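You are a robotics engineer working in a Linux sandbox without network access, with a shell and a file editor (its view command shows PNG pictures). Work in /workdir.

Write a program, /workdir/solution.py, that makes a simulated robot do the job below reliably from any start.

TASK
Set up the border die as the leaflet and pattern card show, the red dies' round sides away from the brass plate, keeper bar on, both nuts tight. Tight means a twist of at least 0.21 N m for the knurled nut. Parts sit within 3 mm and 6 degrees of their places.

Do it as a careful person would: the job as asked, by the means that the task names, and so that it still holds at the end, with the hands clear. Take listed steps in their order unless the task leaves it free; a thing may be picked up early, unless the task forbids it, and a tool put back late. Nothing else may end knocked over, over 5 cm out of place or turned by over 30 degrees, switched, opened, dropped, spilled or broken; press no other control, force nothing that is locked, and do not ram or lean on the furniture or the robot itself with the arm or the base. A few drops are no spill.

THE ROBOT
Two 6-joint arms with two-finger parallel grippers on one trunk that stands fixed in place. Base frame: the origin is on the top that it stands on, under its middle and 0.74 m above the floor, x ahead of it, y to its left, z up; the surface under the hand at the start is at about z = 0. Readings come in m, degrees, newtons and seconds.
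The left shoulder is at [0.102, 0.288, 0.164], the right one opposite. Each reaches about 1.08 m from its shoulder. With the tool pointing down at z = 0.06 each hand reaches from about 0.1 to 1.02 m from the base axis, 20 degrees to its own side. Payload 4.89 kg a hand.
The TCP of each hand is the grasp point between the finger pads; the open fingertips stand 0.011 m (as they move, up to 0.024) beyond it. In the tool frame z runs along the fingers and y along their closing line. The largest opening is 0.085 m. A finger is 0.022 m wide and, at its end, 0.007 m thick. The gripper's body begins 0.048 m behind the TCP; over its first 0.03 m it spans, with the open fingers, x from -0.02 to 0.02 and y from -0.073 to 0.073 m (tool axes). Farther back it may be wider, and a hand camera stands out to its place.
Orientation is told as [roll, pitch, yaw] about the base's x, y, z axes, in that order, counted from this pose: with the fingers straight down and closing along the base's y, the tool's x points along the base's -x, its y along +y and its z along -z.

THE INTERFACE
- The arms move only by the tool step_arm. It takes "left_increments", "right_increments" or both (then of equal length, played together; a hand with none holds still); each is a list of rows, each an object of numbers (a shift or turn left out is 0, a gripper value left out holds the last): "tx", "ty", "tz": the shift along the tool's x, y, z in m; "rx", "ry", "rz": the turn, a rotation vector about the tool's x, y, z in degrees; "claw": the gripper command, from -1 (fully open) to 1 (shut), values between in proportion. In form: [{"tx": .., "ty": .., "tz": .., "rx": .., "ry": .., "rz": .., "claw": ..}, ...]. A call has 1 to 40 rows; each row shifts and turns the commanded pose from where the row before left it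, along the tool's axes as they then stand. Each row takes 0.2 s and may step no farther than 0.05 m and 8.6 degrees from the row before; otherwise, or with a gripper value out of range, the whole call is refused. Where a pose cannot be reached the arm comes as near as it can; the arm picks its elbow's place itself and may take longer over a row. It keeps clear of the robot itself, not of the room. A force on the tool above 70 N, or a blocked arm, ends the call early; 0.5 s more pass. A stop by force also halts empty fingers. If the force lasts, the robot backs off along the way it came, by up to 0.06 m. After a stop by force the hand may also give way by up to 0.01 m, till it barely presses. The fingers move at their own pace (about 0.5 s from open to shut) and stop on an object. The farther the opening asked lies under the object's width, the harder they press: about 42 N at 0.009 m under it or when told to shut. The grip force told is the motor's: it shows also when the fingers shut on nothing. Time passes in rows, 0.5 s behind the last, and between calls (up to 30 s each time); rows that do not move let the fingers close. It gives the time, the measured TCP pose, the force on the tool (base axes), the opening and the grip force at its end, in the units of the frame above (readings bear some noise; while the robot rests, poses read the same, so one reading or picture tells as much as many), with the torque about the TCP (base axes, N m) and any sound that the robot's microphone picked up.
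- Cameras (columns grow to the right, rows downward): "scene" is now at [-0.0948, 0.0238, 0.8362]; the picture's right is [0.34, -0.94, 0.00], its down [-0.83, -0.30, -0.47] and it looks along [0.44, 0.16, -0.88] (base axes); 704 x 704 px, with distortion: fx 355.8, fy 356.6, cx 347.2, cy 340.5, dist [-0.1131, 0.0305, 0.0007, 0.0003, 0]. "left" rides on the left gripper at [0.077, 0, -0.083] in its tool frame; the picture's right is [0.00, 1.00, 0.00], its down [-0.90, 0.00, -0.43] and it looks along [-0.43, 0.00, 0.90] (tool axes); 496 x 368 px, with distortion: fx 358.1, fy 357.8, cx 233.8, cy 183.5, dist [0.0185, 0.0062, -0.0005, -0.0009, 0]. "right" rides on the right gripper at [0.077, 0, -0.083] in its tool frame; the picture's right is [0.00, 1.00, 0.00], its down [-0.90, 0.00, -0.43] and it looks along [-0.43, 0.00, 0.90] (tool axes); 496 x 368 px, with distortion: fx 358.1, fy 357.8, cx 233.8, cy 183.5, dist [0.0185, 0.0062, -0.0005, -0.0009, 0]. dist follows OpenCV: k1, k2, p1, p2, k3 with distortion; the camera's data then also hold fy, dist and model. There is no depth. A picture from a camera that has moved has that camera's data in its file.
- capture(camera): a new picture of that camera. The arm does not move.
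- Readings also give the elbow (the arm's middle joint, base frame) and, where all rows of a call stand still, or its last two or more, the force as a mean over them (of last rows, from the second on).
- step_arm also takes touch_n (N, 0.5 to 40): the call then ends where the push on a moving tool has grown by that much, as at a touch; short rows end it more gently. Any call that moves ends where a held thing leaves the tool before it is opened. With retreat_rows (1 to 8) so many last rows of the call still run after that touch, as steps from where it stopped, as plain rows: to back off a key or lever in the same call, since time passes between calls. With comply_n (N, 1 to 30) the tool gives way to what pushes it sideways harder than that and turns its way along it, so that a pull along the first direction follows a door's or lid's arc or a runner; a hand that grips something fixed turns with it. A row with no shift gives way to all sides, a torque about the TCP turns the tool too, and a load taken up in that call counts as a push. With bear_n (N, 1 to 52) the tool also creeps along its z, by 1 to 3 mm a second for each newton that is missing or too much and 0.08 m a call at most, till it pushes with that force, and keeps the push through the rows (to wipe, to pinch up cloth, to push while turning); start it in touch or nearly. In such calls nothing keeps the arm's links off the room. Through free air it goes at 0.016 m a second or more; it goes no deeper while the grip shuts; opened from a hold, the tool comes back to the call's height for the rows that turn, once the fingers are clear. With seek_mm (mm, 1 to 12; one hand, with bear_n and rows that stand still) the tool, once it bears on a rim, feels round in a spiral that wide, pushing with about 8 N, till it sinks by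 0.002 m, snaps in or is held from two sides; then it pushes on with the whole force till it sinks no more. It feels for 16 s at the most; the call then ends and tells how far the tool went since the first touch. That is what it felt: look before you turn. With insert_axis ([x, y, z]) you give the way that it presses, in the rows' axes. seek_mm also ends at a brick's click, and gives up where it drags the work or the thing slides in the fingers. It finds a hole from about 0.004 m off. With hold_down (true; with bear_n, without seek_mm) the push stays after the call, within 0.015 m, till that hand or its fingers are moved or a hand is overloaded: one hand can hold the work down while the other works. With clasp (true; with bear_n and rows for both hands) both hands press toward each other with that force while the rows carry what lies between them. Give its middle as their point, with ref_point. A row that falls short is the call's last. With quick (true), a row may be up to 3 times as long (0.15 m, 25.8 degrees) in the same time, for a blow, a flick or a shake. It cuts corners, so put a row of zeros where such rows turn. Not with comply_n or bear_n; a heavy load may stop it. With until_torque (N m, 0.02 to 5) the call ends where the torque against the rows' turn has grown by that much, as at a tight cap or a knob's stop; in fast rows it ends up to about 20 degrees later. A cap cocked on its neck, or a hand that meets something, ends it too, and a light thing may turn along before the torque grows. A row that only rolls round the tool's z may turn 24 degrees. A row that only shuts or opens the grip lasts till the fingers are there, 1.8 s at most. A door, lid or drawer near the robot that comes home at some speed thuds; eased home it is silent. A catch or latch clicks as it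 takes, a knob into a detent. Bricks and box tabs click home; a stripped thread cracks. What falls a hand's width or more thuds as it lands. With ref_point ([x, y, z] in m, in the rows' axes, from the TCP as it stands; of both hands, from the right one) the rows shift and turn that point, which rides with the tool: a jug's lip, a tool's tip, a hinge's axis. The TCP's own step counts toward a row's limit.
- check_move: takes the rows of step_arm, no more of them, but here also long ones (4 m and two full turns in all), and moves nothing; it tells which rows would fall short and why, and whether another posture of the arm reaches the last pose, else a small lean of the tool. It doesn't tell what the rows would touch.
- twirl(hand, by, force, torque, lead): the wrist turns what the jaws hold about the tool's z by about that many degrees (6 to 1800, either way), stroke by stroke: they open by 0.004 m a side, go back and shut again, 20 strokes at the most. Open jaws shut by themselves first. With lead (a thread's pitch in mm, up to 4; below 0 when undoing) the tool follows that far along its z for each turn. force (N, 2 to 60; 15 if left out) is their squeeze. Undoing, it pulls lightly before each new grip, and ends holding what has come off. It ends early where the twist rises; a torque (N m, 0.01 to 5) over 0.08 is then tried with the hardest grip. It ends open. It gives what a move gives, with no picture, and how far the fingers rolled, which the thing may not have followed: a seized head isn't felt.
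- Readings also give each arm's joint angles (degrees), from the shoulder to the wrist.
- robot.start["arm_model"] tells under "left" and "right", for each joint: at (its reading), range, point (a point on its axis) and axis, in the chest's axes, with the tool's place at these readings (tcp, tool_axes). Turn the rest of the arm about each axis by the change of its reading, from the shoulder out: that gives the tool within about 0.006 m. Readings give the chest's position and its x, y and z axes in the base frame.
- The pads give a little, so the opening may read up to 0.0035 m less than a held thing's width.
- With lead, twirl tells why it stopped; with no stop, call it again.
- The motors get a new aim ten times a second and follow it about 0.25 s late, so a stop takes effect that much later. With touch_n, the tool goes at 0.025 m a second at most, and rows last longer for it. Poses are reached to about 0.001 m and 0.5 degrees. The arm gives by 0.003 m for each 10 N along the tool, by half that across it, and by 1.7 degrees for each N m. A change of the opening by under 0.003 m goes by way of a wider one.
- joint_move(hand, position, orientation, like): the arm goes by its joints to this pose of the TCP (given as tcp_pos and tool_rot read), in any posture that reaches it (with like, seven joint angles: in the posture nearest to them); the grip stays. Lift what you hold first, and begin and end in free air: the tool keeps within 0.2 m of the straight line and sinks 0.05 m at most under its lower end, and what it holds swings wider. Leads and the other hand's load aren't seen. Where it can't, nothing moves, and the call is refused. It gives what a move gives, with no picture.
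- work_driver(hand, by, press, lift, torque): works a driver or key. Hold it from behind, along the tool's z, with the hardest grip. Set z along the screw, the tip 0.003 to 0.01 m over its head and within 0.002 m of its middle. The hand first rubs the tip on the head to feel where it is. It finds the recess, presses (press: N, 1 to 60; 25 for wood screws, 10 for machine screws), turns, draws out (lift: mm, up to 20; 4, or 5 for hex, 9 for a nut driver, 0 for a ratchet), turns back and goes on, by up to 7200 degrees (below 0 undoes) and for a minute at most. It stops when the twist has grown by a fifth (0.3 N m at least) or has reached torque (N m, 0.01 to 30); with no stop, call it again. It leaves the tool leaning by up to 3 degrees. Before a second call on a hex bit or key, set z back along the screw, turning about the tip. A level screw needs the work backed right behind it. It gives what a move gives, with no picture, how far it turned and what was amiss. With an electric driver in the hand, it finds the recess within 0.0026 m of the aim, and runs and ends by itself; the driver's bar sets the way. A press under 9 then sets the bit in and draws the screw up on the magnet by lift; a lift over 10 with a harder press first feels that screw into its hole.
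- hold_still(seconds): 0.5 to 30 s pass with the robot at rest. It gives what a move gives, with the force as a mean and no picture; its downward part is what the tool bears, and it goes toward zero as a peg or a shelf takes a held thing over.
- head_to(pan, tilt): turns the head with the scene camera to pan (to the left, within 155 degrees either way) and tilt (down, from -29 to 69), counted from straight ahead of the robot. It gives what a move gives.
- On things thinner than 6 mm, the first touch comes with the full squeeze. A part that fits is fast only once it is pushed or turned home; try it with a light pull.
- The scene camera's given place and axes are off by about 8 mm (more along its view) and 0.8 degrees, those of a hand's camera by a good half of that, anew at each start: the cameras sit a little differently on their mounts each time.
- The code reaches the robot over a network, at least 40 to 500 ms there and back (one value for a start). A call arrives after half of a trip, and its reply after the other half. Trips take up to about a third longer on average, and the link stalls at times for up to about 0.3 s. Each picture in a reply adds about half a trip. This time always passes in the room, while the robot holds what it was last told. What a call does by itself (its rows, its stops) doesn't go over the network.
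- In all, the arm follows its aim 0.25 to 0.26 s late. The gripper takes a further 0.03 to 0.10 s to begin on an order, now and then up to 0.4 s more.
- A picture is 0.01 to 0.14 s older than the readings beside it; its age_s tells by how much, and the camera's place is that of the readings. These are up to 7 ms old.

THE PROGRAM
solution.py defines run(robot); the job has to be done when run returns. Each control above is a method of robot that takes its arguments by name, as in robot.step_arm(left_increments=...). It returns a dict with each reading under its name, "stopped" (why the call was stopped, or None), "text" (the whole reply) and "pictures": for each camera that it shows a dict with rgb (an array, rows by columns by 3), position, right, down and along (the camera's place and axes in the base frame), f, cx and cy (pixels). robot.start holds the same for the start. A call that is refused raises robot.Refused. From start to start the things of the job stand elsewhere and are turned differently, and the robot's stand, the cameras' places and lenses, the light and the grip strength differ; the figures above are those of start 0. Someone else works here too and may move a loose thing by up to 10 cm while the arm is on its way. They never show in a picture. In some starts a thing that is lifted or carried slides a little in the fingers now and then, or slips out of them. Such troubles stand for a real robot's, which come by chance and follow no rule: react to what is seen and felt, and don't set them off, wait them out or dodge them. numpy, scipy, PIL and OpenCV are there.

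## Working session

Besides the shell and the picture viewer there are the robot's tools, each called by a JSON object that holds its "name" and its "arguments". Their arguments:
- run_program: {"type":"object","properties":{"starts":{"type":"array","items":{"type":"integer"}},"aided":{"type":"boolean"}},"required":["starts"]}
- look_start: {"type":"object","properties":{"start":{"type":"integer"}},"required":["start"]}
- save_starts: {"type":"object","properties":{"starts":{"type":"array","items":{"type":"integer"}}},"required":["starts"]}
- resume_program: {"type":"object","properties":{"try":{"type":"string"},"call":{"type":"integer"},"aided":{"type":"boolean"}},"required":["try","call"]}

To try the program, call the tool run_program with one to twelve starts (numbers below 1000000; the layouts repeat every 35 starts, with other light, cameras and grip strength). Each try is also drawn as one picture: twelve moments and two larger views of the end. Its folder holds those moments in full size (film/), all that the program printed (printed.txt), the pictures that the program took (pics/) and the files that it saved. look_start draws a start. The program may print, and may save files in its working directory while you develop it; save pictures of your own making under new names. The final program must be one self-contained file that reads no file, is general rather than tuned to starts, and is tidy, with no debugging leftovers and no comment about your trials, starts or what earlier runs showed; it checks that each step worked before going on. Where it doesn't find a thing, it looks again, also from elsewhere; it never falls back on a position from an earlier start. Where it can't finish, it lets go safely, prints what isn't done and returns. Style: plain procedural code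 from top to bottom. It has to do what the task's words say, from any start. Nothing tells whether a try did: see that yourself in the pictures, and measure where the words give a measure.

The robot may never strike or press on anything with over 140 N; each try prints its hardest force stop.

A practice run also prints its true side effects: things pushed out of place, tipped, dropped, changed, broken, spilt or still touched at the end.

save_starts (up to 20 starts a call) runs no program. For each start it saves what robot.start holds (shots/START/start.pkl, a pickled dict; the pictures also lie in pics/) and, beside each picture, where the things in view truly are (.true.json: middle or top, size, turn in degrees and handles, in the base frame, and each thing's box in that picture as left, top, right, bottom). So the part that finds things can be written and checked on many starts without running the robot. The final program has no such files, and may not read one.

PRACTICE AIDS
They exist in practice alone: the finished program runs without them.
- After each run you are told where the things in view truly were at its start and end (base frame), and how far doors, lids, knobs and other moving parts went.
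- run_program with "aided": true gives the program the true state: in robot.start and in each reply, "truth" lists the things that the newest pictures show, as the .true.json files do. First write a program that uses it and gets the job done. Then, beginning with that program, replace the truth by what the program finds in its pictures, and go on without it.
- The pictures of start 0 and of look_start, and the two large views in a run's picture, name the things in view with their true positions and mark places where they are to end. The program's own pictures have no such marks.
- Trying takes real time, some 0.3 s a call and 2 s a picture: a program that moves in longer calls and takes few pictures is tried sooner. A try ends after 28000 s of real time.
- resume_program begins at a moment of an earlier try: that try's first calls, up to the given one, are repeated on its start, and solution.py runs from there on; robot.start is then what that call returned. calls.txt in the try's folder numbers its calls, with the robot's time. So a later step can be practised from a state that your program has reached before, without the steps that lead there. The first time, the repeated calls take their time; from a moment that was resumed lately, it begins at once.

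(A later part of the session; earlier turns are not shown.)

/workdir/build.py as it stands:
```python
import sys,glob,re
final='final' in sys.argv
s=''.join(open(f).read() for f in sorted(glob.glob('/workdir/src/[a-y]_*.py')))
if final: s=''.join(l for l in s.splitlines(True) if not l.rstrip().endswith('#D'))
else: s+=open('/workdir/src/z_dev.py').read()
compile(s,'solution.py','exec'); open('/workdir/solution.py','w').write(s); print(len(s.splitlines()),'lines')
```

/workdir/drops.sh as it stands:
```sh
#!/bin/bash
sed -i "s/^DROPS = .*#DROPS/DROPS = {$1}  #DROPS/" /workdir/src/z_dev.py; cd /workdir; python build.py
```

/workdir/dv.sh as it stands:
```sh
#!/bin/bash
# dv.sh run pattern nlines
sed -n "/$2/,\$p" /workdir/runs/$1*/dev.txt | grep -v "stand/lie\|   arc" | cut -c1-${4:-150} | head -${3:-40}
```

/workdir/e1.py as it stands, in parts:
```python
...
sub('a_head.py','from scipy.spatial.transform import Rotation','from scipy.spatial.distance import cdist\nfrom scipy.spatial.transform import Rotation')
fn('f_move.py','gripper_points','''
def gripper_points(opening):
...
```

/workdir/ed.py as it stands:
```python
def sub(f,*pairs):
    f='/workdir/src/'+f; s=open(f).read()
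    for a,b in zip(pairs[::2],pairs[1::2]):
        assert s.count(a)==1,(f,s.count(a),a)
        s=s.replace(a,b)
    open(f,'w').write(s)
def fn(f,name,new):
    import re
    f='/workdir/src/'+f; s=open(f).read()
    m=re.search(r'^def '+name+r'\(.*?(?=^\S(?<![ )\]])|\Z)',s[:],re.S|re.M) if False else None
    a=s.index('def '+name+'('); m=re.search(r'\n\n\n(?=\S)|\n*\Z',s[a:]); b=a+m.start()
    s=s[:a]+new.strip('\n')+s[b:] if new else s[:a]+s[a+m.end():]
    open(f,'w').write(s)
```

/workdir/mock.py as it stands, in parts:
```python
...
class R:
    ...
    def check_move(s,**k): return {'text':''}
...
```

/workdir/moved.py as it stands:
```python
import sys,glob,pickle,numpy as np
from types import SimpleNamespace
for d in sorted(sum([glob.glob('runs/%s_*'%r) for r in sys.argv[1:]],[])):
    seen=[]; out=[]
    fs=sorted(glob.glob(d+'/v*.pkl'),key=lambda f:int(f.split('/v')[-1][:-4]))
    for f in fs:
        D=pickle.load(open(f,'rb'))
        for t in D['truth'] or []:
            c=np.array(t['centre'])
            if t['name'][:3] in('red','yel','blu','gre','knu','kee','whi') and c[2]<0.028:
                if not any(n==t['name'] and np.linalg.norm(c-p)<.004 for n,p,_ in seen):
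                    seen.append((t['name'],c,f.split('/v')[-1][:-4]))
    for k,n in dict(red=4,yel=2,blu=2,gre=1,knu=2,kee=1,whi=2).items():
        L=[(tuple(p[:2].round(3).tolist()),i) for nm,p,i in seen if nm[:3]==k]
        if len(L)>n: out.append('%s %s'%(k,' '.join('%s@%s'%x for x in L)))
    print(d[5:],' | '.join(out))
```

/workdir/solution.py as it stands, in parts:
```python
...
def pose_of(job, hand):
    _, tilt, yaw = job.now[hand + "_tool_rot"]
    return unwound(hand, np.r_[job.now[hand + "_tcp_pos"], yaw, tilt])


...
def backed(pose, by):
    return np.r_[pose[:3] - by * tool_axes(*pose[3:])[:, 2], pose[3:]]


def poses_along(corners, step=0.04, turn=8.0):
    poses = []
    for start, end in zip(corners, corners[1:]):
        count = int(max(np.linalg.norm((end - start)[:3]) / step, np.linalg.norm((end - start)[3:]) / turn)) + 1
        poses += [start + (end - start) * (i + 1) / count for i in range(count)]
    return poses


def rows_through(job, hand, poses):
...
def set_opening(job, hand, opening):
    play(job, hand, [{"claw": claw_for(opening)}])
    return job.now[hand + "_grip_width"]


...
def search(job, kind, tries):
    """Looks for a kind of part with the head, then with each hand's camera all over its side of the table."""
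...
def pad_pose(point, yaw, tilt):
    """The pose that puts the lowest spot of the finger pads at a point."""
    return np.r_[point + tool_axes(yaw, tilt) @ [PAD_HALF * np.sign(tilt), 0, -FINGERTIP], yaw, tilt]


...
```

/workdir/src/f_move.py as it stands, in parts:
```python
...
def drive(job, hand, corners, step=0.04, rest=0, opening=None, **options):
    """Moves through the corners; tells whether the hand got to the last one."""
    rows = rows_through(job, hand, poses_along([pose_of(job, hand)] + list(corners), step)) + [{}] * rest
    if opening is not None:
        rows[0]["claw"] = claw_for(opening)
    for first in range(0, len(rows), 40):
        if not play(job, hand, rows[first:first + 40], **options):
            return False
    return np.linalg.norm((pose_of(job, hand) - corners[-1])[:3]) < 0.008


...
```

```bash
cd /workdir; python st.py 021 | grep -v "!! call.*twist" | cut -c1-130; python moved.py 021 | cut -c1-400; ./drops.sh '"die": (0.45, 4), "nut": (0.7, 2)'
```

```text
##### 021_start34 grip ['36.6'] holderq ['0.74', '0.73'] plans 37 took 14 felt 3
== red die for pocket 3 328.6
   arc [-0.05  0.28  0.29  0.04]
   arc [ 0.28  0.27 -0.03 -0.03]
== nut 1 594.4
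  tighten -0.002 0.334 steps 4 36.8 0.0284 [(0.051, -140.0)]
== nut 2 861.1
  tighten 0.01 0.36 steps 37 36.4 0.0279 [(0.051, -63.0)]
##### 021_start5 grip ['39.4'] holderq ['0.62', '0.57'] plans 62 took 22 felt 4
== blue die for pocket 4 181.3
   true slide [-0.8  0.1  2.8] tilt 0
  felt 3.2 : it sank and bears again, or is held from two sides; the comm
  felt 3.0 
== red die for pocket 3 425.0
  !! call 290 stopped in row 16 (right hand): the held thing left the tool; the commanded pose is now the measured one
  recover stopped in row 16 (right hand): the held thing left the tool; the commanded pose is now the measured one 0.0
== red die for pocket 7 531.8
  !! call 364 stopped in row 10 (right hand): the held thing left the tool; the commanded pose is now the measured one
  recover stopped in row 10 (right hand): the held thing left the tool; the commanded pose is now the measured one 0.0
   measured red [ 0.2101 -0.1542  0.0098] 45.0 up 0.0 q 0.28
   astray [ 0.232  -0.1245  0.013 ] 50 1.71 gap 0.0002
   measured red [ 0.1727 -0.0173  0.0098] 106.2 up 0.0 q 0.51
   arc [-0.01 -0.07  0.04  0.07]
   measured red [ 0.1737 -0.0167  0.0098] 107.7 up 0.0 q 0.68
   arc [-0.11  0.05  0.07 -0.07]
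   measured red [ 0.1736 -0.0166  0.0098] 107.9 up 0.0 q 0.57
  !! call 448 stopped in row 11 (right hand): the held thing left the tool; the commanded pose is now the measured one
   measured red [ 0.1795 -0.006   0.0098] 137.8 up 0.0 q 0.47
   arc [ 0.14  0.16 -0.02 -0.  ]
   measured red [ 0.1803 -0.0067  0.0098] 137.9 up 0.0 q 0.51
   measured red [0.1478 0.0174 0.0098] 65.0 up 0.0 q 0.42
   arc [ 0.01 -0.02 -0.01  0.03]
   measured red [0.1482 0.0177 0.0098] 62.6 up 0.0 q 0.43
== keeper bar 888.6
  recover None 0.034
== nut 1 971.1
  tighten -0.02 0.384 steps 7 39.6 0.0281 [(0.051, -63.0)]
== nut 2 1252.2
  tighten 0.012 0.294 steps 13 40.1 0.0281 [(0.051, 21.0)]
##### 021_start6 grip ['37.3'] holderq ['0.71', '0.61'] plans 34 took 12 felt 2
== nut 1 454.2
  tighten 0.006 0.386 steps 12 38.0 0.0274 [(0.051, -172.0)]
== nut 2 702.5
  tighten -0.006 0.308 steps 19 37.6 0.0282 [(0.051, 46.0)]
##### 021_start9 grip ['31.0'] holderq ['0.72', '0.6 '] plans 60 took 19 felt 3
== green die for pocket 5 70.1
  recover None 0.0141
== yellow die for pocket 8 289.1
search yellow
== red die for pocket 7 420.1
  !! call 343 stopped in row 12 (left hand): the held thing left the tool; the commanded pose is now the measured one
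  recover stopped in row 12 (left hand): the held thing left the tool; the commanded pose is now the measured one 0.0002
== red die for pocket 1 495.0
  !! call 400 stopped in row 11 (right hand): the held thing left the tool; the commanded pose is now the measured one
  recover stopped in row 11 (right hand): the held thing left the tool; the commanded pose is now the measured one 0.0
== red die for pocket 9 566.0
search red
   astray [ 0.304  -0.4091  0.0125] -141 1.86 gap 0.0004
search red
   astray [ 0.3037 -0.4091  0.014 ] -140 1.78 gap 0.0002
search red
   astray [ 0.3038 -0.4092  0.0145] -140 1.76 gap 0.0005
search red
   measured red [ 0.3329 -0.3863  0.0099] -160.7 up 0.0 q 0.73
search red
   astray [ 0.3037 -0.4093  0.0115] -139 1.87 gap 0.0008
search red
   measured red [ 0.3327 -0.3867  0.0099] -160.8 up 0.0 q 0.74
   arc [ 0.13  0.1  -0.14 -0.12]
   measured red [ 0.3328 -0.3862  0.0098] -160.2 up 0.0 q 0.6
   measured red [ 0.4361 -0.1159  0.0098] -126.9 up 0.0 q 0.57
   arc [ 0.02 -0.    0.    0.01]
   measured red [ 0.4367 -0.1157  0.0098] -87.5 up 0.0 q 0.52
== nut 1 1102.3
  tighten -0.002 0.348 steps 6 30.6 0.0284 [(0.051, 33.0)]
== nut 2 1359.0
  tighten -0.01 0.374 steps 24 30.9 0.0283 [(0.051, -91.0)]
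021_start34 red (0.282, -0.058)@013 (0.252, -0.197)@013 (0.359, -0.42)@013 (0.103, -0.15)@013 (0.416, -0.076)@232 | knu (0.127, 0.143)@013 (0.53, -0.287)@013 (0.502, -0.221)@481
021_start5 red (0.405, -0.082)@013 (0.404, -0.171)@013 (0.247, -0.216)@013 (0.331, -0.514)@013 (0.373, -0.066)@294 (0.422, -0.061)@319 (0.225, -0.134)@368 (0.164, 0.006)@405 (0.159, 0.007)@452 (0.161, 0.039)@481 (0.26, 0.119)@515 | yel (0.241, -0.543)@013 (0.44, 0.211)@013 (0.421, -0.261)@242 | gre (0.164, 0.327)@013 (0.221, 0.16)@085
021_start6 
021_start9 red (0.207, 0.27)@013 (0.291, -0.369)@013 (0.379, -0.309)@013 (0.206, -0.418)@013 (0.314, -0.402)@350 (0.252, 0.166)@404 (0.44, -0.141)@775 (0.481, -0.079)@803 | yel (0.416, 0.039)@013 (0.094, -0.286)@096 (0.12, -0.12)@269 | blu (0.476, 0.153)@013 (0.198, -0.534)@013 (0.42, -0.159)@166 | gre (0.216, 0.383)@013 (0.419, -0.1)@082 | whi (0.255, 0.22)@013 (0.32, -0.42)@013 (0.322, -0.425)@3
1524 lines
```

```bash
cd /workdir; F='vs truth\|true slide\|  hold'; ./dv.sh 021_start9 "== green" 12 120 | grep -v "$F"; awk '$1>=58 && $1<=72' runs/021_start9/log.txt | cut -c1-190;  ./dv.sh 021_start9 "== red die for pocket 9" 50 120 | grep -v "$F"
```

```text
== green die for pocket 5 70.1
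  plan green right [  0.215   0.367   0.051 270.      0.   ] 2.02 True True
   measured green [0.2155 0.3829 0.    ] 24.5 up 1.0 q 0.61
  plan green right [  0.216   0.383   0.051 294.489   0.   ] 2.16 True True
   measured green [ 0.2158  0.3829 -0.    ] 25.6 up 1.0 q 0.64
  plan green right [  0.216   0.383   0.051 295.643   0.   ] 2.09 True True
  took 0.0141 31.0 [0.0002 0.     0.0512] [0.1, 0.3, 0.5]
  recover None 0.0141
  lowered 0.2 [-1.   0.7  0.2 -0.   0.1] True [0.7, 0.3, 1.5]
  plan green right [  0.42   -0.1     0.051 270.      0.   ] 0.29 True True
58 step_arm right t=93.6 [0.2162, 0.3824, 0.081] [0.2, -0.1, -64.5] F[-0.9, 0.5, -1.1] M[0.01, -0.01, 0.01] w=0.0262 g=0.1 {'right_increments': 1, 'touch_n': 10} None | 
59 step_arm right t=94.4 [0.2154, 0.3829, 0.0815] [0.2, -0.1, -64.5] F[0.4, 0.1, 0.8] M[-0.01, 0.05, -0.02] w=0.0262 g=0.1 {'right_increments': 1, 'touch_n': 10} None | 
60 step_arm right t=96.5 [0.2164, 0.3843, 0.0509] [-0.3, 0.1, -64.0] F[-0.2, 0.1, -0.5] M[-0.04, 0.01, 0.0] w=0.0262 g=0.1 {'right_increments': 7, 'touch_n': 8} None | 
61 step_arm right t=97.3 [0.2163, 0.3824, 0.0505] [0.1, -0.1, -64.5] F[0.3, -0.3, -0.1] M[0.01, -0.02, 0.01] w=0.0262 g=0.0 {'right_increments': 1, 'touch_n': 10} None | 
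62 step_arm right t=98.2 [0.2145, 0.3832, 0.0504] [0.2, -0.1, -64.5] F[-0.6, 0.6, -0.9] M[0.05, 0.01, 0.01] w=0.0262 g=0.0 {'right_increments': 1, 'touch_n': 10} None | 
63 step_arm right t=99.0 [0.2158, 0.3827, 0.0514] [-0.1, 0.6, -64.0] F[0.4, 0.5, 0.2] M[0.01, 0.02, -0.01] w=0.0262 g=0.1 {'right_increments': 1, 'touch_n': 10} None | 
64 step_arm right t=99.9 [0.2157, 0.3827, 0.0512] [0.2, -0.1, -64.5] F[0.5, 0.7, -0.2] M[0.0, 0.0, 0.01] w=0.0262 g=0.1 {'right_increments': 1, 'touch_n': 10} None | 
65 step_arm right t=100.9 [0.2158, 0.3827, 0.0514] [0.1, -0.1, -64.5] F[0.1, 0.3, 0.5] M[-0.04, 0.03, -0.02] w=0.0141 g=31.0 {'right_increments': 1} None | 
66 step_arm right t=101.8 [0.2157, 0.3834, 0.0613] [0.2, -0.1, -64.5] F[-0.2, -0.7, -1.2] M[0.01, 0.01, -0.02] w=0.0141 g=30.8 {'right_increments': 1} None | 
67 step_arm right t=102.8 [0.2128, 0.3848, 0.1429] [-0.3, -0.2, -64.5] F[-0.3, 0.3, -1.1] M[0.01, 0.01, 0.02] w=0.0141 g=30.7 {'right_increments': 2} None | 
69 step_arm right t=106.6 [0.3321, -0.1034, 0.1339] [-0.2, 0.0, -89.8] F[0.0, 0.3, -0.7] M[-0.01, -0.01, -0.02] w=0.0141 g=30.8 {'right_increments': 15} None | 
71 step_arm right t=108.5 [0.417, -0.098, 0.135] [0.3, 0.0, -89.8] F[-0.4, -0.2, -1.6] M[0.01, 0.01, 0.0] w=0.0141 g=30.4 {'right_increments': 5} None | 
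72 step_arm right t=109.4 [0.4193, -0.0995, 0.1342] [-0.3, 0.0, -89.8] F[0.0, 0.8, -0.9] M[-0.02, 0.01, 0.02] w=0.0141 g=31.0 {'right_increments': 1} None | 
== red die for pocket 9 566.0
search red
  plan red left [  0.293  -0.391   0.051 345.      0.   ] 2.61 True True
   astray [ 0.304  -0.4091  0.0125] -141 1.86 gap 0.0004
  plan red right [  0.306  -0.411   0.028 -35.861  30.   ] 17.43 False True
search red
   astray [ 0.3037 -0.4091  0.014 ] -140 1.78 gap 0.0002
  plan red left [  0.304  -0.409   0.027 -20.203   0.   ] 16.9 False True
search red
   astray [ 0.3038 -0.4092  0.0145] -140 1.76 gap 0.0005
search red
  plan red left [ 0.304 -0.419  0.051 30.     0.   ] 4.38 True True
   measured red [ 0.3329 -0.3863  0.0099] -160.7 up 0.0 q 0.73
  plan red right [  0.313  -0.402   0.026 -51.833   0.   ] 6.73 False True
search red
   astray [ 0.3037 -0.4093  0.0115] -139 1.87 gap 0.0008
  plan red right [  0.306  -0.411   0.028 -34.103  30.   ] 17.63 False True
search red
  plan red left [ 0.304 -0.419  0.051 30.     0.   ] 4.4 True True
   measured red [ 0.3327 -0.3867  0.0099] -160.8 up 0.0 q 0.74
  plan red right [  0.313  -0.402   0.026 -51.93    0.   ] 6.73 False True
   measured red [ 0.3328 -0.3862  0.0098] -160.2 up 0.0 q 0.6
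  plan red right [  0.313  -0.402   0.026 -51.318   0.   ] 4.56 False True
  took 0.05 30.6 [0.0002 0.     0.0156] [-0.5, 1.1, 3.1]
  lowered 10.9 [ 0.4 -1.  10.9  0.2 -0.1] True [-0.1, 0.3, -0.5]
  plan red right [ 0.44  -0.14   0.051 15.     0.   ] 0.03 True True
   measured red [ 0.4361 -0.1159  0.0098] -126.9 up 0.0 q 0.57
  plan red right [  0.441  -0.145   0.026 -81.185  50.   ] 1.98 False True
   measured red [ 0.4367 -0.1157  0.0098] -87.5 up 0.0 q 0.52
  plan red right [  0.441  -0.145   0.026 -81.491  50.   ] 3.35 False True
  took 0.0203 30.3 [ 0.0062 -0.      0.0317] [-0.7, 0.2, 0.5]
  lowered -0.2 [ 1.2  0.5 -0.1  0.1  0.3] True [0.0, 0.8, -0.1]
  plan red right [  0.48   -0.08    0.051 300.      0.   ] 0.28 True True
   measured red [ 0.4811 -0.0792 -0.    ] -82.1 up 1.0 q 0.58
  plan red right [  0.481  -0.079   0.051 -82.076   0.   ] 0.33 True True
   measured red [ 0.4813 -0.0791 -0.    ] -81.4 up 1.0 q 0.65
  plan red right [  0.481  -0.079   0.051 -81.447   0.   ] 0.27 True True
  took 0.014 31.1 [-0.     -0.      0.0503] [-0.6, 0.2, 0.6]
  lowered 2.6 [ 0.1  0.1  2.6 -0.1 -0.1] True [-0.1, 0.8, 1.1]
  shows 0.87
```

```bash
cd /workdir; F='true slide\|  hold'; ./dv.sh 021_start5 "== red die for pocket 7" 62 120 | grep -v "$F" | tail -52;  ./dv.sh 021_start5 "== keeper" 22 130
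```

```text
  took 0.0142 40.2 [-0.0003 -0.      0.0514] [-0.4, -0.5, 0.6]
  !! call 364 stopped in row 10 (right hand): the held thing left the tool; the commanded pose is now the measured one
  recover stopped in row 10 (right hand): the held thing left the tool; the commanded pose is now the measured one 0.0
  plan red right [ 0.24  -0.134  0.051 90.     0.   ] 0.14 True True
   measured red [ 0.2101 -0.1542  0.0098] 45.0 up 0.0 q 0.28
   astray [ 0.232  -0.1245  0.013 ] 50 1.71 gap 0.0002
  plan red right [  0.232  -0.124   0.026 230.391   0.   ] 3.57 False True
  took 0.0139 40.5 [0.0003 0.     0.0626] [-1.2, -0.5, -0.2]
  lowered -36.8 [ -0.8  -1.8 -36.8   0.3  -0.1] True [-0.3, -0.1, 0.7]
  plan red right [  0.16    0.02    0.051 315.      0.   ] 0.34 True True
   measured red [ 0.1727 -0.0173  0.0098] 106.2 up 0.0 q 0.51
   vs truth #405 [-0.5 -0.1 -0.2] yaw -6.8 tilt 90
  plan red left [  0.163   0.006   0.027 291.733 -40.   ] 4.23 False False
  plan red right [  0.166  -0.001   0.026 291.733   0.   ] 4.88 False True
   measured red [ 0.1737 -0.0167  0.0098] 107.7 up 0.0 q 0.68
   vs truth #419 [-0.1  0.3 -0.2] yaw -5.3 tilt 90
  plan red left [  0.164   0.006   0.027 293.238 -40.   ] 4.22 False False
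  plan red right [  0.167  -0.      0.026 293.238   0.   ] 4.82 False True
   measured red [ 0.1736 -0.0166  0.0098] 107.9 up 0.0 q 0.57
   vs truth #433 [-0.4  0.4 -0.2] yaw -5.1 tilt 90
  took 0.0199 40.0 [-0.0169  0.      0.0154] [-0.4, 0.2, 0.5]
  !! call 448 stopped in row 11 (right hand): the held thing left the tool; the commanded pose is now the measured one
  plan red right [ 0.143  0.013  0.051 60.     0.   ] 0.02 True True
   measured red [ 0.1795 -0.006   0.0098] 137.8 up 0.0 q 0.47
   vs truth #458 [-1.  -0.3 -0.2] yaw -11.2 tilt 90
  plan red right [  0.158   0.007   0.026 419.414   0.   ] 4.5 False True
   measured red [ 0.1803 -0.0067  0.0098] 137.9 up 0.0 q 0.51
   vs truth #461 [-0.2 -1.  -0.2] yaw -11.1 tilt 90
  plan red right [  0.159   0.006   0.026 419.563   0.   ] 4.5 False True
  took 0.0505 39.9 [ 0.0005 -0.      0.0162] [0.2, 0.0, 0.4]
  lowered 9.7 [ 0.8 -0.1  9.7 -0.1 -0.1] True [0.0, -0.9, 0.6]
  plan red right [  0.16    0.04    0.051 330.      0.   ] 0.23 True True
   measured red [0.1478 0.0174 0.0098] 65.0 up 0.0 q 0.42
   vs truth #481 [-1.3  0.4 -0.2] yaw 4.0 tilt 90
  plan red right [ 0.162  0.043  0.026 61.585 50.   ] 2.45 False True
   measured red [0.1482 0.0177 0.0098] 62.6 up 0.0 q 0.43
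   vs truth #484 [ 0.1  0.2 -0.2] yaw 1.6 tilt 90
  plan red right [ 0.163  0.043  0.026 59.116 50.   ] 3.76 False True
  took 0.0198 40.1 [0.0069 0.     0.0324] [0.3, -0.4, 0.4]
  lowered -0.3 [ 0.4 -0.6 -0.3  0.1 -0.1] True [0.9, -1.0, 0.0]
  plan red right [0.26  0.12  0.051 0.    0.   ] 0.14 True True
   measured red [ 0.2605  0.1197 -0.0001] -179.6 up 1.0 q 0.55
   vs truth #515 [ 0.5  0.7 -0.1] yaw 1.4 tilt 0
  plan red right [0.261 0.12  0.051 0.449 0.   ] 0.14 True True
  took 0.0141 39.4 [-0.0009 -0.      0.0506] [1.1, -0.2, 0.1]
   vs truth #532 [-0.4  4.1 -6.8] yaw 0.0 tilt 0
  lowered 0.3 [ 0.5  0.   0.3  0.1 -0.3] True [-0.6, 0.7, 0.5]
  shows 0.83
== red die for pocket 1 799.6
  plan red right [ 0.247 -0.218  0.051 90.     0.   ] 0.18 True True
   measured red [ 0.2469 -0.2165 -0.    ] 8.5 up 1.0 q 0.6
   vs truth #544 [-0.1 -0.5 -0. ] yaw -0.5 tilt 0
== keeper bar 888.6
  plan keeper right [  0.187  -0.198   0.026 -85.5     0.   ] 0.9 True True
   measured keeper [ 0.1894 -0.2279 -0.0001] -85.3 up 1.0 q 0.65
   vs truth #606 [ 0.4  0.1 -0.1] yaw -0.3 tilt 0
  plan keeper right [  0.187  -0.198   0.026 -85.317   0.   ] 0.89 True True
  took 0.034 39.6 [-0.0305  0.      0.0259] [-0.7, 0.1, 1.5]
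  recover None 0.034
  lowered 0.1 [-0.6 -0.2  0.3 -0.3  0.2] True [0.3, -0.6, -2.9]
  plan keeper right [  0.187  -0.198   0.026 -85.317   0.   ] 0.89 True True
   measured keeper [ 0.1886 -0.2278  0.    ] -85.3 up 1.0 q 0.63
   vs truth #630 [0.6 0.2 0. ] yaw -0.3 tilt 0
  plan keeper right [  0.186  -0.198   0.026 -85.289   0.   ] 0.89 True True
  took 0.034 40.0 [-0.0298 -0.      0.0258] [0.4, 0.5, 0.0]
  hold [ 0.1  0.  -0.6] -0.1 q 0.5 0.5 57 58 0.034
   vs truth #647 [-0.1 -0.   0.8] yaw 0.1 tilt 1
   true slide [0.1 0.2 0.1] tilt 1
  lowered 0.3 [-0.6 -0.4  0.2  0.1 -0.1] True [0.7, 1.2, -1.7]
   vs truth #656 [ 0.7 -0.5  0. ] yaw 0.0 tilt 0
  shows [-0.0003 -0.0008  0.0001] 0.59
== nut 1 971.1
  plan nut right [  0.246  -0.015   0.027 315.      0.   ] 1.15 True True
   measured nut [ 0.2457 -0.0162 -0.0001] 0.0 up 1.0 q 0.74
```

```bash
cd /workdir; python - <<'E'
from ed import *
sub('f_move.py','corners[-1])[:3]) < 0.008','corners[-1])[:3]) < 0.02')
E
python build.py
```

```text
1524 lines
```

{"name": "run_program", "arguments": {"starts": [8,10,11,12], "aided": true}}

```text
start 8: the program ran to its end; ended at 1942 s after 1365 calls; force stops 0; side effects: none; picture: runs/022_start8/film.png
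truly, at the start (base frame, m): red scale die middle [0.134, 0.046, 0.025], turned -136.0 degrees; yellow dot die middle [0.417, 0.041, 0.025], turned 175.0 degrees; red scale die middle [0.368, -0.25, 0.025], turned -118.0 degrees; green star die middle [0.477, 0.069, 0.025], turned -114.0 degrees; blue ring die middle [0.385, -0.005, 0.025], turned -107.0 degrees; red scale die middle [0.123, -0.221, 0.025], turned -95.0 degrees; yellow dot die middle [0.476, 0.313, 0.025], turned 102.0 degrees; red scale die middle [0.318, -0.369, 0.025], turned 22.0 degrees; keeper bar middle [0.24, 0.142, 0.005], turned -99.0 degrees; knurled nut middle [0.451, 0.199, 0.007], turned 31.0 degrees; knurled nut middle [0.38, -0.337, 0.007], turned -129.0 degrees; die leaflet middle [0.639, 0.045, 0.133], turned -98.0 degrees; white line die middle [0.255, 0.37, 0.025], turned 7.0 degrees
truly, at the end (base frame, m): red scale die middle [0.325, 0.104, 0.035], turned -90.0 degrees; yellow dot die middle [0.325, 0.131, 0.035], turned -180.0 degrees; red scale die middle [0.325, -0.004, 0.035], turned -90.0 degrees; blue ring die middle [0.325, 0.023, 0.035], turned -180.0 degrees; green star die middle [0.325, 0.05, 0.035], turned -180.0 degrees; blue ring die middle [0.325, 0.077, 0.035], turned 90.0 degrees; red scale die middle [0.325, 0.158, 0.035], turned -90.0 degrees; yellow dot die middle [0.325, -0.031, 0.035], turned -180.0 degrees; red scale die middle [0.325, -0.058, 0.035], turned -90.0 degrees; keeper bar middle [0.325, 0.049, 0.039], turned -90.0 degrees; knurled nut middle [0.325, -0.102, 0.051], turned 93.0 degrees; knurled nut middle [0.325, 0.202, 0.051], turned -146.0 degrees
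calls 1365 cpu 85 []

start 10: the program ran to its end; ended at 2090 s after 1165 calls; force stops 0; side effects: none; picture: runs/022_start10/film.png
truly, at the start (base frame, m): red scale die middle [0.25, 0.348, 0.025], turned -125.0 degrees; yellow dot die middle [0.407, -0.209, 0.025], turned -97.0 degrees; red scale die middle [0.435, -0.364, 0.025], turned -80.0 degrees; blue ring die middle [0.378, -0.141, 0.025], turned -140.0 degrees; green star die middle [0.396, -0.011, 0.025], turned 63.0 degrees; blue ring die middle [0.387, -0.306, 0.025], turned 25.0 degrees; red scale die middle [0.438, -0.304, 0.025], turned 16.0 degrees; yellow dot die middle [0.332, 0.13, 0.025], turned -170.0 degrees; keeper bar middle [0.19, -0.079, 0.005], turned -79.0 degrees; knurled nut middle [0.43, 0.287, 0.007], turned -105.0 degrees; knurled nut middle [0.299, -0.478, 0.007], turned 34.0 degrees; die leaflet middle [0.633, -0.119, 0.133], turned -101.0 degrees; pattern card middle [0.531, -0.558, 0.05], turned -75.0 degrees; white line die middle [0.32, -0.42, 0.025], turned -96.0 degrees; white line die middle [0.255, 0.22, 0.025], turned 7.0 degrees
truly, at the end (base frame, m): red scale die middle [0.325, -0.208, 0.035], turned -90.0 degrees; yellow dot die middle [0.325, -0.019, 0.035], turned 180.0 degrees; red scale die middle [0.325, -0.154, 0.035], turned -90.0 degrees; blue ring die middle [0.325, -0.073, 0.035], turned -90.0 degrees; green star die middle [0.325, -0.1, 0.035], turned 0.0 degrees; blue ring die middle [0.325, -0.127, 0.035], turned 90.0 degrees; red scale die middle [0.325, -0.046, 0.035], turned -90.0 degrees; yellow dot die middle [0.325, -0.181, 0.035], turned 180.0 degrees; red scale die middle [0.325, 0.008, 0.035], turned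 -90.0 degrees; keeper bar middle [0.324, -0.1, 0.039], turned -90.0 degrees; knurled nut middle [0.325, -0.252, 0.052], turned -30.0 degrees; knurled nut middle [0.325, 0.052, 0.051], turned 140.0 degrees
calls 1165 cpu 68 ['Stopped, as a nut did not get tight. Not done: nut 2\n']

start 11: the program ran to its end; ended at 911 s after 809 calls; force stops 0; side effects: none; picture: runs/022_start11/film.png
truly, at the start (base frame, m): red scale die middle [0.485, 0.058, 0.025], turned -75.0 degrees; red scale die middle [0.33, -0.266, 0.025], turned 52.0 degrees; blue ring die middle [0.188, 0.333, 0.025], turned 160.0 degrees; green star die middle [0.384, 0.2, 0.025], turned -64.0 degrees; red scale die middle [0.411, -0.374, 0.025], turned -120.0 degrees; yellow dot die middle [0.076, 0.137, 0.025], turned 57.0 degrees; red scale die middle [0.25, -0.31, 0.025], turned -158.0 degrees; keeper bar middle [0.21, -0.019, 0.005], turned -88.0 degrees; knurled nut middle [0.34, 0.314, 0.007], turned 51.0 degrees; knurled nut middle [0.398, -0.238, 0.007], turned -142.0 degrees; pattern card middle [0.602, -0.497, 0.05], turned -78.0 degrees; die leaflet middle [0.638, 0.003, 0.133], turned -98.0 degrees; white line die middle [0.32, -0.37, 0.025], turned -96.0 degrees
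truly, at the end (base frame, m): red scale die middle [0.485, 0.058, 0.025], turned -75.0 degrees; yellow dot die middle [0.258, -0.492, 0.025], turned 72.0 degrees; red scale die middle [0.33, -0.266, 0.025], turned 52.0 degrees; blue ring die middle [0.325, -0.023, 0.035], turned 90.0 degrees; green star die middle [0.325, -0.05, 0.035], turned -90.0 degrees; red scale die middle [0.411, -0.374, 0.025], turned -120.0 degrees; yellow dot die middle [0.076, 0.137, 0.025], turned 57.0 degrees; red scale die middle [0.25, -0.31, 0.025], turned -158.0 degrees; keeper bar middle [0.21, -0.019, 0.005], turned -88.0 degrees; knurled nut middle [0.34, 0.314, 0.007], turned 51.0 degrees; knurled nut middle [0.398, -0.238, 0.007], turned -142.0 degrees
calls 809 cpu 111 ['Stopped, as the blue die for pocket 6 could not be put in. Not done: blue die for pocket 6']

start 12: the program ran to its end; ended at 771 s after 609 calls; force stops 0; side effects: none; picture: runs/022_start12/film.png
truly, at the start (base frame, m): yellow dot die middle [0.402, -0.09, 0.025], turned 13.0 degrees; red scale die middle [0.385, 0.049, 0.025], turned 29.0 degrees; blue ring die middle [0.442, 0.364, 0.025], turned -104.0 degrees; green star die middle [0.346, 0.316, 0.025], turned -34.0 degrees; blue ring die middle [0.423, -0.327, 0.025], turned -149.0 degrees; red scale die middle [0.328, -0.481, 0.025], turned 67.0 degrees; red scale die middle [0.096, -0.077, 0.025], turned -34.0 degrees; keeper bar middle [0.218, -0.031, 0.005], turned -92.0 degrees; knurled nut middle [0.428, -0.038, 0.007], turned 3.0 degrees; knurled nut middle [0.232, -0.287, 0.007], turned -36.0 degrees; die leaflet middle [0.62, 0.044, 0.133], turned -95.0 degrees; pattern card middle [0.541, -0.402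, 0.05], turned -76.0 degrees; white line die middle [0.32, -0.32, 0.025], turned -96.0 degrees
truly, at the end (base frame, m): red scale die middle [0.243, 0.39, 0.025], turned -107.0 degrees; yellow dot die middle [0.402, -0.09, 0.025], turned 13.0 degrees; red scale die middle [0.385, 0.049, 0.025], turned 29.0 degrees; blue ring die middle [0.442, 0.364, 0.025], turned -104.0 degrees; green star die middle [0.336, -0.02, 0.038], turned -44.0 degrees; blue ring die middle [0.423, -0.327, 0.025], turned -149.0 degrees; red scale die middle [0.328, -0.481, 0.025], turned 67.0 degrees; red scale die middle [0.096, -0.077, 0.025], turned -34.0 degrees; keeper bar middle [0.218, -0.031, 0.005], turned -92.0 degrees; knurled nut middle [0.428, -0.038, 0.007], turned 3.0 degrees; knurled nut middle [0.232, -0.287, 0.007], turned -36.0 degrees
calls 609 cpu 96 ['Stopped, as the green die for pocket 5 could not be put in. Not done: green die for pocket']
```

```bash
cd /workdir; python st.py 022 | grep -v "!! call.*twist\|   arc" | cut -c1-170 | uniq | head -130
```

```text
##### 022_start10 grip ['29.0'] holderq ['0.66', '0.56'] plans 80 took 32 felt 4
== yellow die for pocket 2 237.7
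   measured yellow [ 0.4272 -0.2117  0.0097] -5.4 up 0.0 q 0.62
   measured yellow [ 0.4273 -0.2118  0.0097] -5.1 up 0.0 q 0.67
   measured yellow [ 0.4366 -0.1668  0.0098] 134.9 up 0.0 q 0.58
   measured yellow [ 0.437  -0.1658  0.0098] 135.2 up 0.0 q 0.58
   measured yellow [ 0.438  -0.0862  0.0098] 135.7 up 0.0 q 0.5
   measured yellow [ 0.4381 -0.0857  0.0098] 136.1 up 0.0 q 0.52
   measured yellow [ 0.4585 -0.0042  0.0098] 136.0 up 0.0 q 0.48
   measured yellow [ 0.4584 -0.0043  0.0098] 136.1 up 0.0 q 0.54
   measured yellow [0.5057 0.0981 0.0098] 173.3 up 0.0 q 0.65
   measured yellow [0.506  0.0984 0.0098] 173.6 up 0.0 q 0.83
== yellow die for pocket 8 535.9
  DROP die [-0.015 -0.001  0.    31.043  0.   ] [([0.311, -0.181, 0.053], -154.0, 0)]
  recover None 0.0
   astray [ 0.3114 -0.1809  0.0725] 125 1.31 gap 0.0007
== red die for pocket 3 663.4
  DROP die [ 0.008  0.03   0.    38.179  0.   ] [([0.388, 0.027, 0.01], -48.0, 90)]
  recover None 0.0001
   measured red [0.3751 0.0482 0.0098] -62.2 up 0.0 q 0.4
   measured red [0.3754 0.0478 0.0097] -61.3 up 0.0 q 0.57
== red die for pocket 1 837.7
  DROP die [ 0.014  0.027  0.    30.704  0.   ] [([0.325, -0.046, 0.035], -90.0, 0), ([0.341, 0.033, 0.053], -60.0, 0)]
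  recover None 0.0
   astray [0.34   0.0332 0.071 ] -144 1.13 gap 0.0002
  DROP die [-0.008  0.035  0.     3.66   0.   ] [([0.325, -0.046, 0.035], -90.0, 0)]
  recover None 0.0
   measured red [ 0.2186 -0.0952  0.0098] 64.0 up 0.0 q 0.51
   measured red [ 0.2188 -0.0955  0.0098] 64.2 up 0.0 q 0.34
   measured red [ 0.4401 -0.0749  0.0097] -89.7 up 0.0 q 0.45
   measured red [ 0.4406 -0.0749  0.0098] -90.0 up 0.0 q 0.56
   measured red [ 0.4372 -0.1278  0.0098] -91.8 up 0.0 q 0.51
   measured red [ 0.4371 -0.129   0.0097] -90.8 up 0.0 q 0.56
== red die for pocket 9 1196.6
   true slide [0.6 0.  3. ] tilt 0
  slid [ 1.1  0.  10.2] -11.4
== nut 1 1314.0
  DROP nut [-0.025  0.037  0.    -5.907  0.   ] [([0.345, 0.095, 0.011], 157.0, 159)]
  recover None 0.0002
   measured nut [ 0.3488  0.0965 -0.0001] 0.0 up 1.0 q 0.37
  DROP nut [ 0.012  0.001  0.    12.388  0.   ] [([0.411, 0.066, 0.007], 175.0, 0)]
  recover None 0.0
  tighten 0.012 0.306 steps 18 28.5 0.028 [(0.051, 140.0)]
== nut 2 1752.3
   true slide [0.3 0.2 6.4] tilt 0
  slid [ 1.4 -0.   4.2] -2.4
  !! call 1041 the grip shut on nothing
  tighten -0.014 0 steps 0 23.9 0.0 [(0.052, -30.0)]
  !! call 1057 the jaws are shut, and hold nothing
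  tighten -0.008 0 steps 0 23.9 0.0 [(0.052, -30.0)]
  !! call 1070 the jaws are shut, and hold nothing
  tighten 0.0 0 steps 0 22.8 0.0 [(0.052, -30.0)]
  !! call 1085 the jaws are shut, and hold nothing
  tighten -0.006 0 steps 0 23.8 0.0001 [(0.052, -30.0)]
  !! call 1101 the jaws are shut, and hold nothing
  tighten 0.002 0 steps 0 23.3 0.0 [(0.052, -30.0)]
  !! call 1114 the jaws are shut, and hold nothing
  tighten 0.01 0 steps 0 23.5 0.0 [(0.052, -30.0)]
  !! call 1130 the jaws are shut, and hold nothing
  tighten 0.016 0 steps 0 22.9 0.0 [(0.052, -30.0)]
  !! call 1146 the jaws are shut, and hold nothing
  tighten 0.006 0 steps 0 23.5 0.0001 [(0.052, -30.0)]
Stopped, as a nut did not get tight. Not done: nut 2
##### 022_start11 grip ['34.6'] holderq ['0.7 ', '0.68'] plans 41 took 4 felt 0
== green die for pocket 5 68.3
  DROP die [ -0.007  -0.039   0.    -32.511   0.   ] [([0.318, -0.088, 0.053], -32.0, 0)]
  recover None 0.0
   astray [ 0.3177 -0.0878  0.0715] 147 1.24 gap 0.0001
== blue die for pocket 6 222.9
search blue
Stopped, as the blue die for pocket 6 could not be put in. Not done: blue die for pocket 6, yellow die for pocket 2, yellow die fo
##### 022_start12 grip ['24.0'] holderq ['0.62', '0.65'] plans 3 took 1 felt 0
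== green die for pocket 5 76.9
  DROP die [ 0.005 -0.036  0.    11.81   0.   ] [([0.336, -0.02, 0.038], -44.0, 90)]
  recover None 0.0002
   astray [ 0.3435 -0.0106  0.038 ] 45 1.31 gap 0.0002
   astray [ 0.3436 -0.0109  0.038 ] 47 1.32 gap 0.0002
search green
   astray [ 0.3435 -0.0106  0.0375] 46 1.32 gap 0.0002
   astray [ 0.3434 -0.0108  0.038 ] 46 1.32 gap 0.0001
search green
   astray [ 0.3434 -0.0107  0.0375] 48 1.31 gap 0.0002
   astray [ 0.3434 -0.0108  0.038 ] 47 1.31 gap 0.0007
search green
   astray [ 0.3434 -0.0107  0.037 ] 46 1.31 gap 0.0005
   astray [ 0.3433 -0.0109  0.038 ] 46 1.31 gap 0.0003
search green
   astray [ 0.3434 -0.0107  0.0385] 46 1.31 gap 0.0003
   astray [ 0.3436 -0.0108  0.037 ] 46 1.32 gap 0.0002
search green
   astray [ 0.3434 -0.0109  0.0385] -136 1.32 gap 0.0001
   astray [ 0.3434 -0.0109  0.038 ] -135 1.31 gap 0.0004
search green
   astray [ 0.3433 -0.0108  0.0385] 46 1.31 gap 0.0005
   astray [ 0.3433 -0.0109  0.0365] 48 1.31 gap 0.0004
search green
   astray [ 0.3435 -0.0107  0.038 ] -135 1.32 gap 0.0005
Stopped, as the green die for pocket 5 could not be put in. Not done: green die for pocket 5, blue die for pocket 4, blue die for 
##### 022_start8 grip ['39.6'] holderq ['0.71', '0.68'] plans 108 took 41 felt 3
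== green die for pocket 5 68.3
  DROP die [ 0.     0.032  0.    -1.113  0.   ] [([0.32, 0.019, 0.037], 160.0, 95)]
  recover None 0.0
   astray [0.316  0.0073 0.042 ] 69 1.57 gap 0.0009
   measured green [ 0.4546 -0.043   0.0098] -106.7 up 0.0 q 0.66
   measured green [ 0.4545 -0.0434  0.0099] -106.7 up 0.0 q 0.71
   measured green [ 0.4457 -0.0664  0.0099] -107.8 up 0.0 q 0.68
   measured green [0.4353 0.0123 0.0099] -124.5 up 0.0 q 0.71
   measured green [0.4355 0.012  0.0099] -125.3 up 0.0 q 0.54
   measured green [ 0.4446 -0.0557  0.0099] -106.2 up 0.0 q 0.66
   measured green [ 0.4449 -0.056   0.0098] -106.8 up 0.0 q 0.52
   measured green [ 0.4446 -0.056   0.0098] -106.8 up 0.0 q 0.66
   measured green [ 0.4783 -0.1987  0.0098] -115.5 up 0.0 q 0.71
   measured green [ 0.4789 -0.1993  0.0098] -116.2 up 0.0 q 0.64
   measured green [ 0.4787 -0.1987  0.0098] -123.9 up 0.0 q 0.62
   measured green [ 0.4399 -0.1212  0.0098] -125.0 up 0.0 q 0.62
   measured green [ 0.4405 -0.12    0.0098] -124.6 up 0.0 q 0.65
   measured green [ 0.2407 -0.1814  0.0098] -70.3 up 0.0 q 0.6
   measured green [ 0.24   -0.1804  0.0098] -69.6 up 0.0 q 0.53
   measured green [ 0.2402 -0.1806  0.0098] -75.9 up 0.0 q 0.72
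== blue die for pocket 4 400.9
  DROP die [-0.018  0.035  0.     1.364  0.   ] [([0.303, 0.149, 0.038], -179.0, 90)]
  recover None 0.0002
   astray [0.303  0.161  0.0445] 92 1.7 gap 0.0003
   measured blue [0.4211 0.0812 0.0099] 92.9 up 0.0 q 0.63
   measured blue [0.4204 0.0803 0.0099] 91.7 up 0.0 q 0.66
  DROP die [ -0.012  -0.006   0.    -15.958   0.   ] [([0.319, 0.07, 0.048], 12.0, 36)]
  recover None 0.0
   astray [0.315  0.0637 0.057 ] 84 1.51 gap 0.0002
   measured blue [ 0.1987 -0.11    0.0098] -87.9 up 0.0 q 0.65
   measured blue [ 0.1985 -0.1095  0.0098] -87.4 up 0.0 q 0.66
```

```bash
cd /workdir; F='vs truth\|true slide\|  hold'; ./dv.sh 022_start11 "== blue die for pocket 6" 16 120 | grep -v "$F"; grep check runs/022_start11/log.txt | sed -n '1,4p;30,33p' | cut -c1-170; grep "^rough" runs/022_start11/dev.txt | cut -c1-500; ./dv.sh 022_start10 "== yellow die for pocket 2" 50 120 | grep -v "$F"
```

```text
== blue die for pocket 6 222.9
search blue
  plan blue right [ 0.162 -0.367  0.052 15.    45.   ] 2.63 False True
   measured blue [ 0.1504 -0.3658 -0.    ] 34.3 up 1.0 q 0.54
  plan blue right [ 0.158 -0.361  0.052 34.268 45.   ] 2.63 False True
   measured blue [ 0.1504 -0.3656 -0.    ] 34.0 up 1.0 q 0.59
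  plan blue right [ 0.158 -0.361  0.052 34.009 45.   ] 2.57 False False
  plan blue right [  0.159  -0.363   0.052 379.009  45.   ] 3.6 False False
  plan blue right [ 0.156 -0.359  0.052 49.009 45.   ] 3.63 False False
  plan blue right [  0.16   -0.365   0.052 364.009  45.   ] 5.3 False False
  plan blue right [ 0.154 -0.357  0.052 64.009 45.   ] 5.73 False False
  plan blue left [ 0.158 -0.361  0.052 34.009 45.   ] 5.78 False False
  plan blue right [  0.159  -0.37    0.052 334.009  45.   ] 6.5 False False
  plan blue right [ 0.15  -0.356  0.052 94.009 45.   ] 6.58 False False
215 check right hand would fall short: row 4 (row 4: the arm would meet the robot's body; short by 0.011 m and 0.0 degrees; no clear posture
216 check right hand would fall short: row 4 (row 4: the arm would meet the robot's body; short by 0.007 m and 0.0 degrees; no clear posture
217 check right hand would fall short: row 4 (row 4: the arm would meet the robot's body; short by 0.023 m and 0.0 degrees; no clear posture
218 check right hand would fall short: row 4 (row 4: the arm would meet the robot's body; short by 0.02 m and 0.0 degrees; no clear posture 
rough [ 0.3246 -0.0463  0.0001] 0.78 wall -0.772 keeper [ 0.21  -0.018  0.   ] [('red', [0.482, 0.058]), ('nut', [0.397, -0.235]), ('red', [0.407, -0.377]), ('red', [0.328, -0.27]), ('red', [0.246, -0.311]), ('yellow', [0.559, -0.52]), ('yellow', [0.55, -0.474]), ('yellow', [0.255, -0.498]), ('yellow', [0.076, 0.142]), ('blue', [0.19, 0.34]), ('green', [0.386, 0.203]), ('white', [0.571, -0.559]), ('white', [0.32, -0.378]), ('white', [0.261, 0.279]), ('nut', [0.342, 0.319])]
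== yellow die for pocket 2 237.7
  plan yellow right [ 0.401 -0.209  0.051 90.     0.   ] 0.19 True True
   measured yellow [ 0.4071 -0.2096 -0.0001] 82.7 up 1.0 q 0.64
  plan yellow right [ 0.407 -0.21   0.051 82.7    0.   ] 0.2 True True
  took 0.0139 28.7 [ 0.0002 -0.      0.0513] [-0.5, -0.5, -0.2]
  plan yellow right [ 0.459 -0.222  0.051 75.     0.   ] 0.19 True True
   measured yellow [ 0.4272 -0.2117  0.0097] -5.4 up 0.0 q 0.62
  plan yellow right [ 0.452 -0.215  0.026 83.342  0.   ] 4.71 False True
   measured yellow [ 0.4273 -0.2118  0.0097] -5.1 up 0.0 q 0.67
  plan yellow right [ 0.452 -0.215  0.026 83.633  0.   ] 4.68 False True
  took 0.0501 28.5 [-0.      0.      0.0165] [1.4, -0.3, -0.7]
  lowered 9.8 [-0.3 -1.2  9.8  0.1  0. ] True [0.4, -0.5, 0.7]
  plan yellow right [  0.44   -0.14    0.051 165.      0.   ] 0.39 True True
   measured yellow [ 0.4366 -0.1668  0.0098] 134.9 up 0.0 q 0.58
  plan yellow right [  0.439  -0.142   0.026 173.908   0.   ] 5.14 False True
   measured yellow [ 0.437  -0.1658  0.0098] 135.2 up 0.0 q 0.58
  plan yellow right [  0.44   -0.141   0.026 174.237   0.   ] 5.17 False True
  took 0.0501 28.9 [-0.0012  0.      0.016 ] [-0.9, -0.2, 0.9]
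  lowered 10.0 [ 0.1 -0.2 10.   0.   0.1] True [0.0, 0.5, 0.5]
  plan yellow right [  0.44   -0.06    0.051 165.      0.   ] 0.37 True True
   measured yellow [ 0.438  -0.0862  0.0098] 135.7 up 0.0 q 0.5
  plan yellow right [  0.44   -0.061   0.026 174.692   0.   ] 5.12 False True
   measured yellow [ 0.4381 -0.0857  0.0098] 136.1 up 0.0 q 0.52
  plan yellow right [  0.44   -0.061   0.026 175.146   0.   ] 4.87 False True
  took 0.05 28.7 [0.0004 0.     0.0149] [1.0, 0.6, 0.5]
  lowered 10.6 [ 0.9  0.9 10.6  0.  -0.1] True [-0.1, -0.6, 0.2]
  plan yellow right [  0.46    0.02    0.051 165.      0.   ] 0.36 True True
   measured yellow [ 0.4585 -0.0042  0.0098] 136.0 up 0.0 q 0.48
  plan yellow right [  0.461   0.021   0.026 175.042   0.   ] 5.32 False True
   measured yellow [ 0.4584 -0.0043  0.0098] 136.1 up 0.0 q 0.54
  plan yellow right [  0.461   0.021   0.026 175.098   0.   ] 4.93 False True
  took 0.0499 29.0 [0.     0.     0.0159] [-1.1, -0.5, 0.3]
  lowered 10.0 [ 1.1  0.5 10.   0.1 -0.2] True [0.1, -0.1, 0.1]
  plan yellow left [  0.48    0.1     0.051 345.      0.   ] 0.55 True True
   measured yellow [0.5057 0.0981 0.0098] 173.3 up 0.0 q 0.65
  plan yellow left [  0.476   0.101   0.026 174.209  50.   ] 2.4 False True
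   measured yellow [0.506  0.0984 0.0098] 173.6 up 0.0 q 0.83
  plan yellow left [  0.477   0.101   0.026 174.565  50.   ] 1.89 False True
  took 0.0199 28.8 [ 0.0065 -0.      0.0329] [-0.4, 0.0, 0.7]
```

```bash
cd /workdir; awk '$1>=205 && $1<=215' runs/022_start11/log.txt | cut -c1-330; python build.py final >/dev/null; cp solution.py v/lib.py; cat >> solution.py <<'E'


def run(robot):
    job = SimpleNamespace(robot=robot, now=robot.start)
    die = np.array([0.1504, -0.3656, 0])
    for opening in (0.06, 0.026):
        set_opening(job, "right", opening)
        for tilt in (30, 45, 55, 65, 75):
            line = []
            for yaw in (-26, -11, 4, 19, 34, 49, 64, 79):
                pose = pad_pose(die + [0, 0, 0.027], yaw, tilt)
                rows = rows_through(job, "right", poses_along([pose_of(job, "right"), backed(pose, 0.086), pose], 0.4, 90))
                t = robot.check_move(right_increments=rows)["text"]
                m = re.search(r"short by ([\d.]+)", t)
                line.append((m[1] if m else "ok") + ("" if not m or "body" in t else "?"))
            print(opening, tilt, line)
E
```

```text
205 step_arm left t=265.5 [0.318, 0.2657, 0.6209] [-0.2, 0.2, -5.1] F[-0.7, -0.2, -0.4] M[0.01, 0.02, -0.02] w=0.05 g=0.1 {'left_increments': 14} None | 
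207 step_arm right t=269.0 [0.2716, -0.5233, 0.2261] [0.0, 45.2, -10.0] F[-0.2, 0.1, -0.4] M[0.0, -0.05, -0.01] w=0.0852 g=0.0 {'right_increments': 14} None | 
210 step_arm right t=272.5 [0.2215, -0.352, 0.1118] [-0.2, 45.1, 14.8] F[-0.5, -1.0, 0.4] M[-0.01, 0.03, -0.03] w=0.0852 g=0.1 {'right_increments': 9} None | 
213 step_arm right t=275.2 [0.2085, -0.3267, 0.1121] [0.1, 44.8, 34.3] F[0.4, -0.6, -0.2] M[0.02, -0.03, -0.02] w=0.06 g=0.0 {'right_increments': 7} None | 
215 check right hand would fall short: row 4 (row 4: the arm would meet the robot's body; short by 0.011 m and 0.0 degrees; no clear posture
```

{"name": "resume_program", "arguments": {"try": "022_start11", "call": 213}}

```text
start 11: the program ran to its end; ended at 284 s after 82 calls; force stops 0; side effects: none; picture: runs/023_start11/film.png
truly, at the start (base frame, m): red scale die middle [0.485, 0.058, 0.025], turned -75.0 degrees; red scale die middle [0.33, -0.266, 0.025], turned 52.0 degrees; blue ring die middle [0.188, 0.333, 0.025], turned 160.0 degrees; green star die middle [0.384, 0.2, 0.025], turned -64.0 degrees; red scale die middle [0.411, -0.374, 0.025], turned -120.0 degrees; yellow dot die middle [0.076, 0.137, 0.025], turned 57.0 degrees; red scale die middle [0.25, -0.31, 0.025], turned -158.0 degrees; keeper bar middle [0.21, -0.019, 0.005], turned -88.0 degrees; knurled nut middle [0.34, 0.314, 0.007], turned 51.0 degrees; knurled nut middle [0.398, -0.238, 0.007], turned -142.0 degrees; pattern card middle [0.602, -0.497, 0.05], turned -78.0 degrees; die leaflet middle [0.638, 0.003, 0.133], turned -98.0 degrees; white line die middle [0.32, -0.37, 0.025], turned -96.0 degrees
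truly, at the end (base frame, m): red scale die middle [0.485, 0.058, 0.025], turned -75.0 degrees; yellow dot die middle [0.258, -0.492, 0.025], turned 72.0 degrees; red scale die middle [0.33, -0.266, 0.025], turned 52.0 degrees; blue ring die middle [0.325, -0.023, 0.035], turned 90.0 degrees; green star die middle [0.325, -0.05, 0.035], turned -90.0 degrees; blue ring die middle [0.15, -0.366, 0.025], turned -146.0 degrees; yellow dot die middle [0.076, 0.137, 0.025], turned 57.0 degrees; red scale die middle [0.25, -0.31, 0.025], turned -158.0 degrees; keeper bar middle [0.21, -0.019, 0.005], turned -88.0 degrees; knurled nut middle [0.34, 0.314, 0.007], turned 51.0 degrees; knurled nut middle [0.398, -0.238, 0.007], turned -142.0 degrees; pattern card middle [0.602, -0.497, 0.05], turned -78.0 degrees
0.06 30 ['0.014', '0.003', '0.066', '0.05', '0.039', '0.04', '0.044', '0.048']
0.06 45 ['0.045', '0.035', '0.02', '0.007', '0.009', '0.023', '0.038', '0.045']
0.06 55 ['0.043', '0.027', '0.013', 'ok', '0.004', '0.016', '0.028', '0.04']
0.06 65 ['0.035', '0.019', '0.008', 'ok', 'ok', '0.011', '0.02', '0.032']
0.06 75 ['0.029', '0.013', 'ok', 'ok', 'ok', '0.005', '0.015', '0.025']
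0.026 30 ['0.01', '0.084', '0.052', '0.034', '0.032', '0.038', '0.044', '0.047']
0.026 45 ['0.039', '0.017', '0.007', '0.009', '0.015', '0.022', '0.03', '0.04']
0.026 55 ['0.015', '0.008', 'ok', '0.004', '0.009', '0.016', '0.023', '0.03']
0.026 65 ['0.009', 'ok', 'ok', 'ok', '0.005', '0.011', '0.016', '0.024']
0.026 75 ['0.005', 'ok', 'ok', 'ok', 'ok', '0.005', '0.012', '0.019']
```

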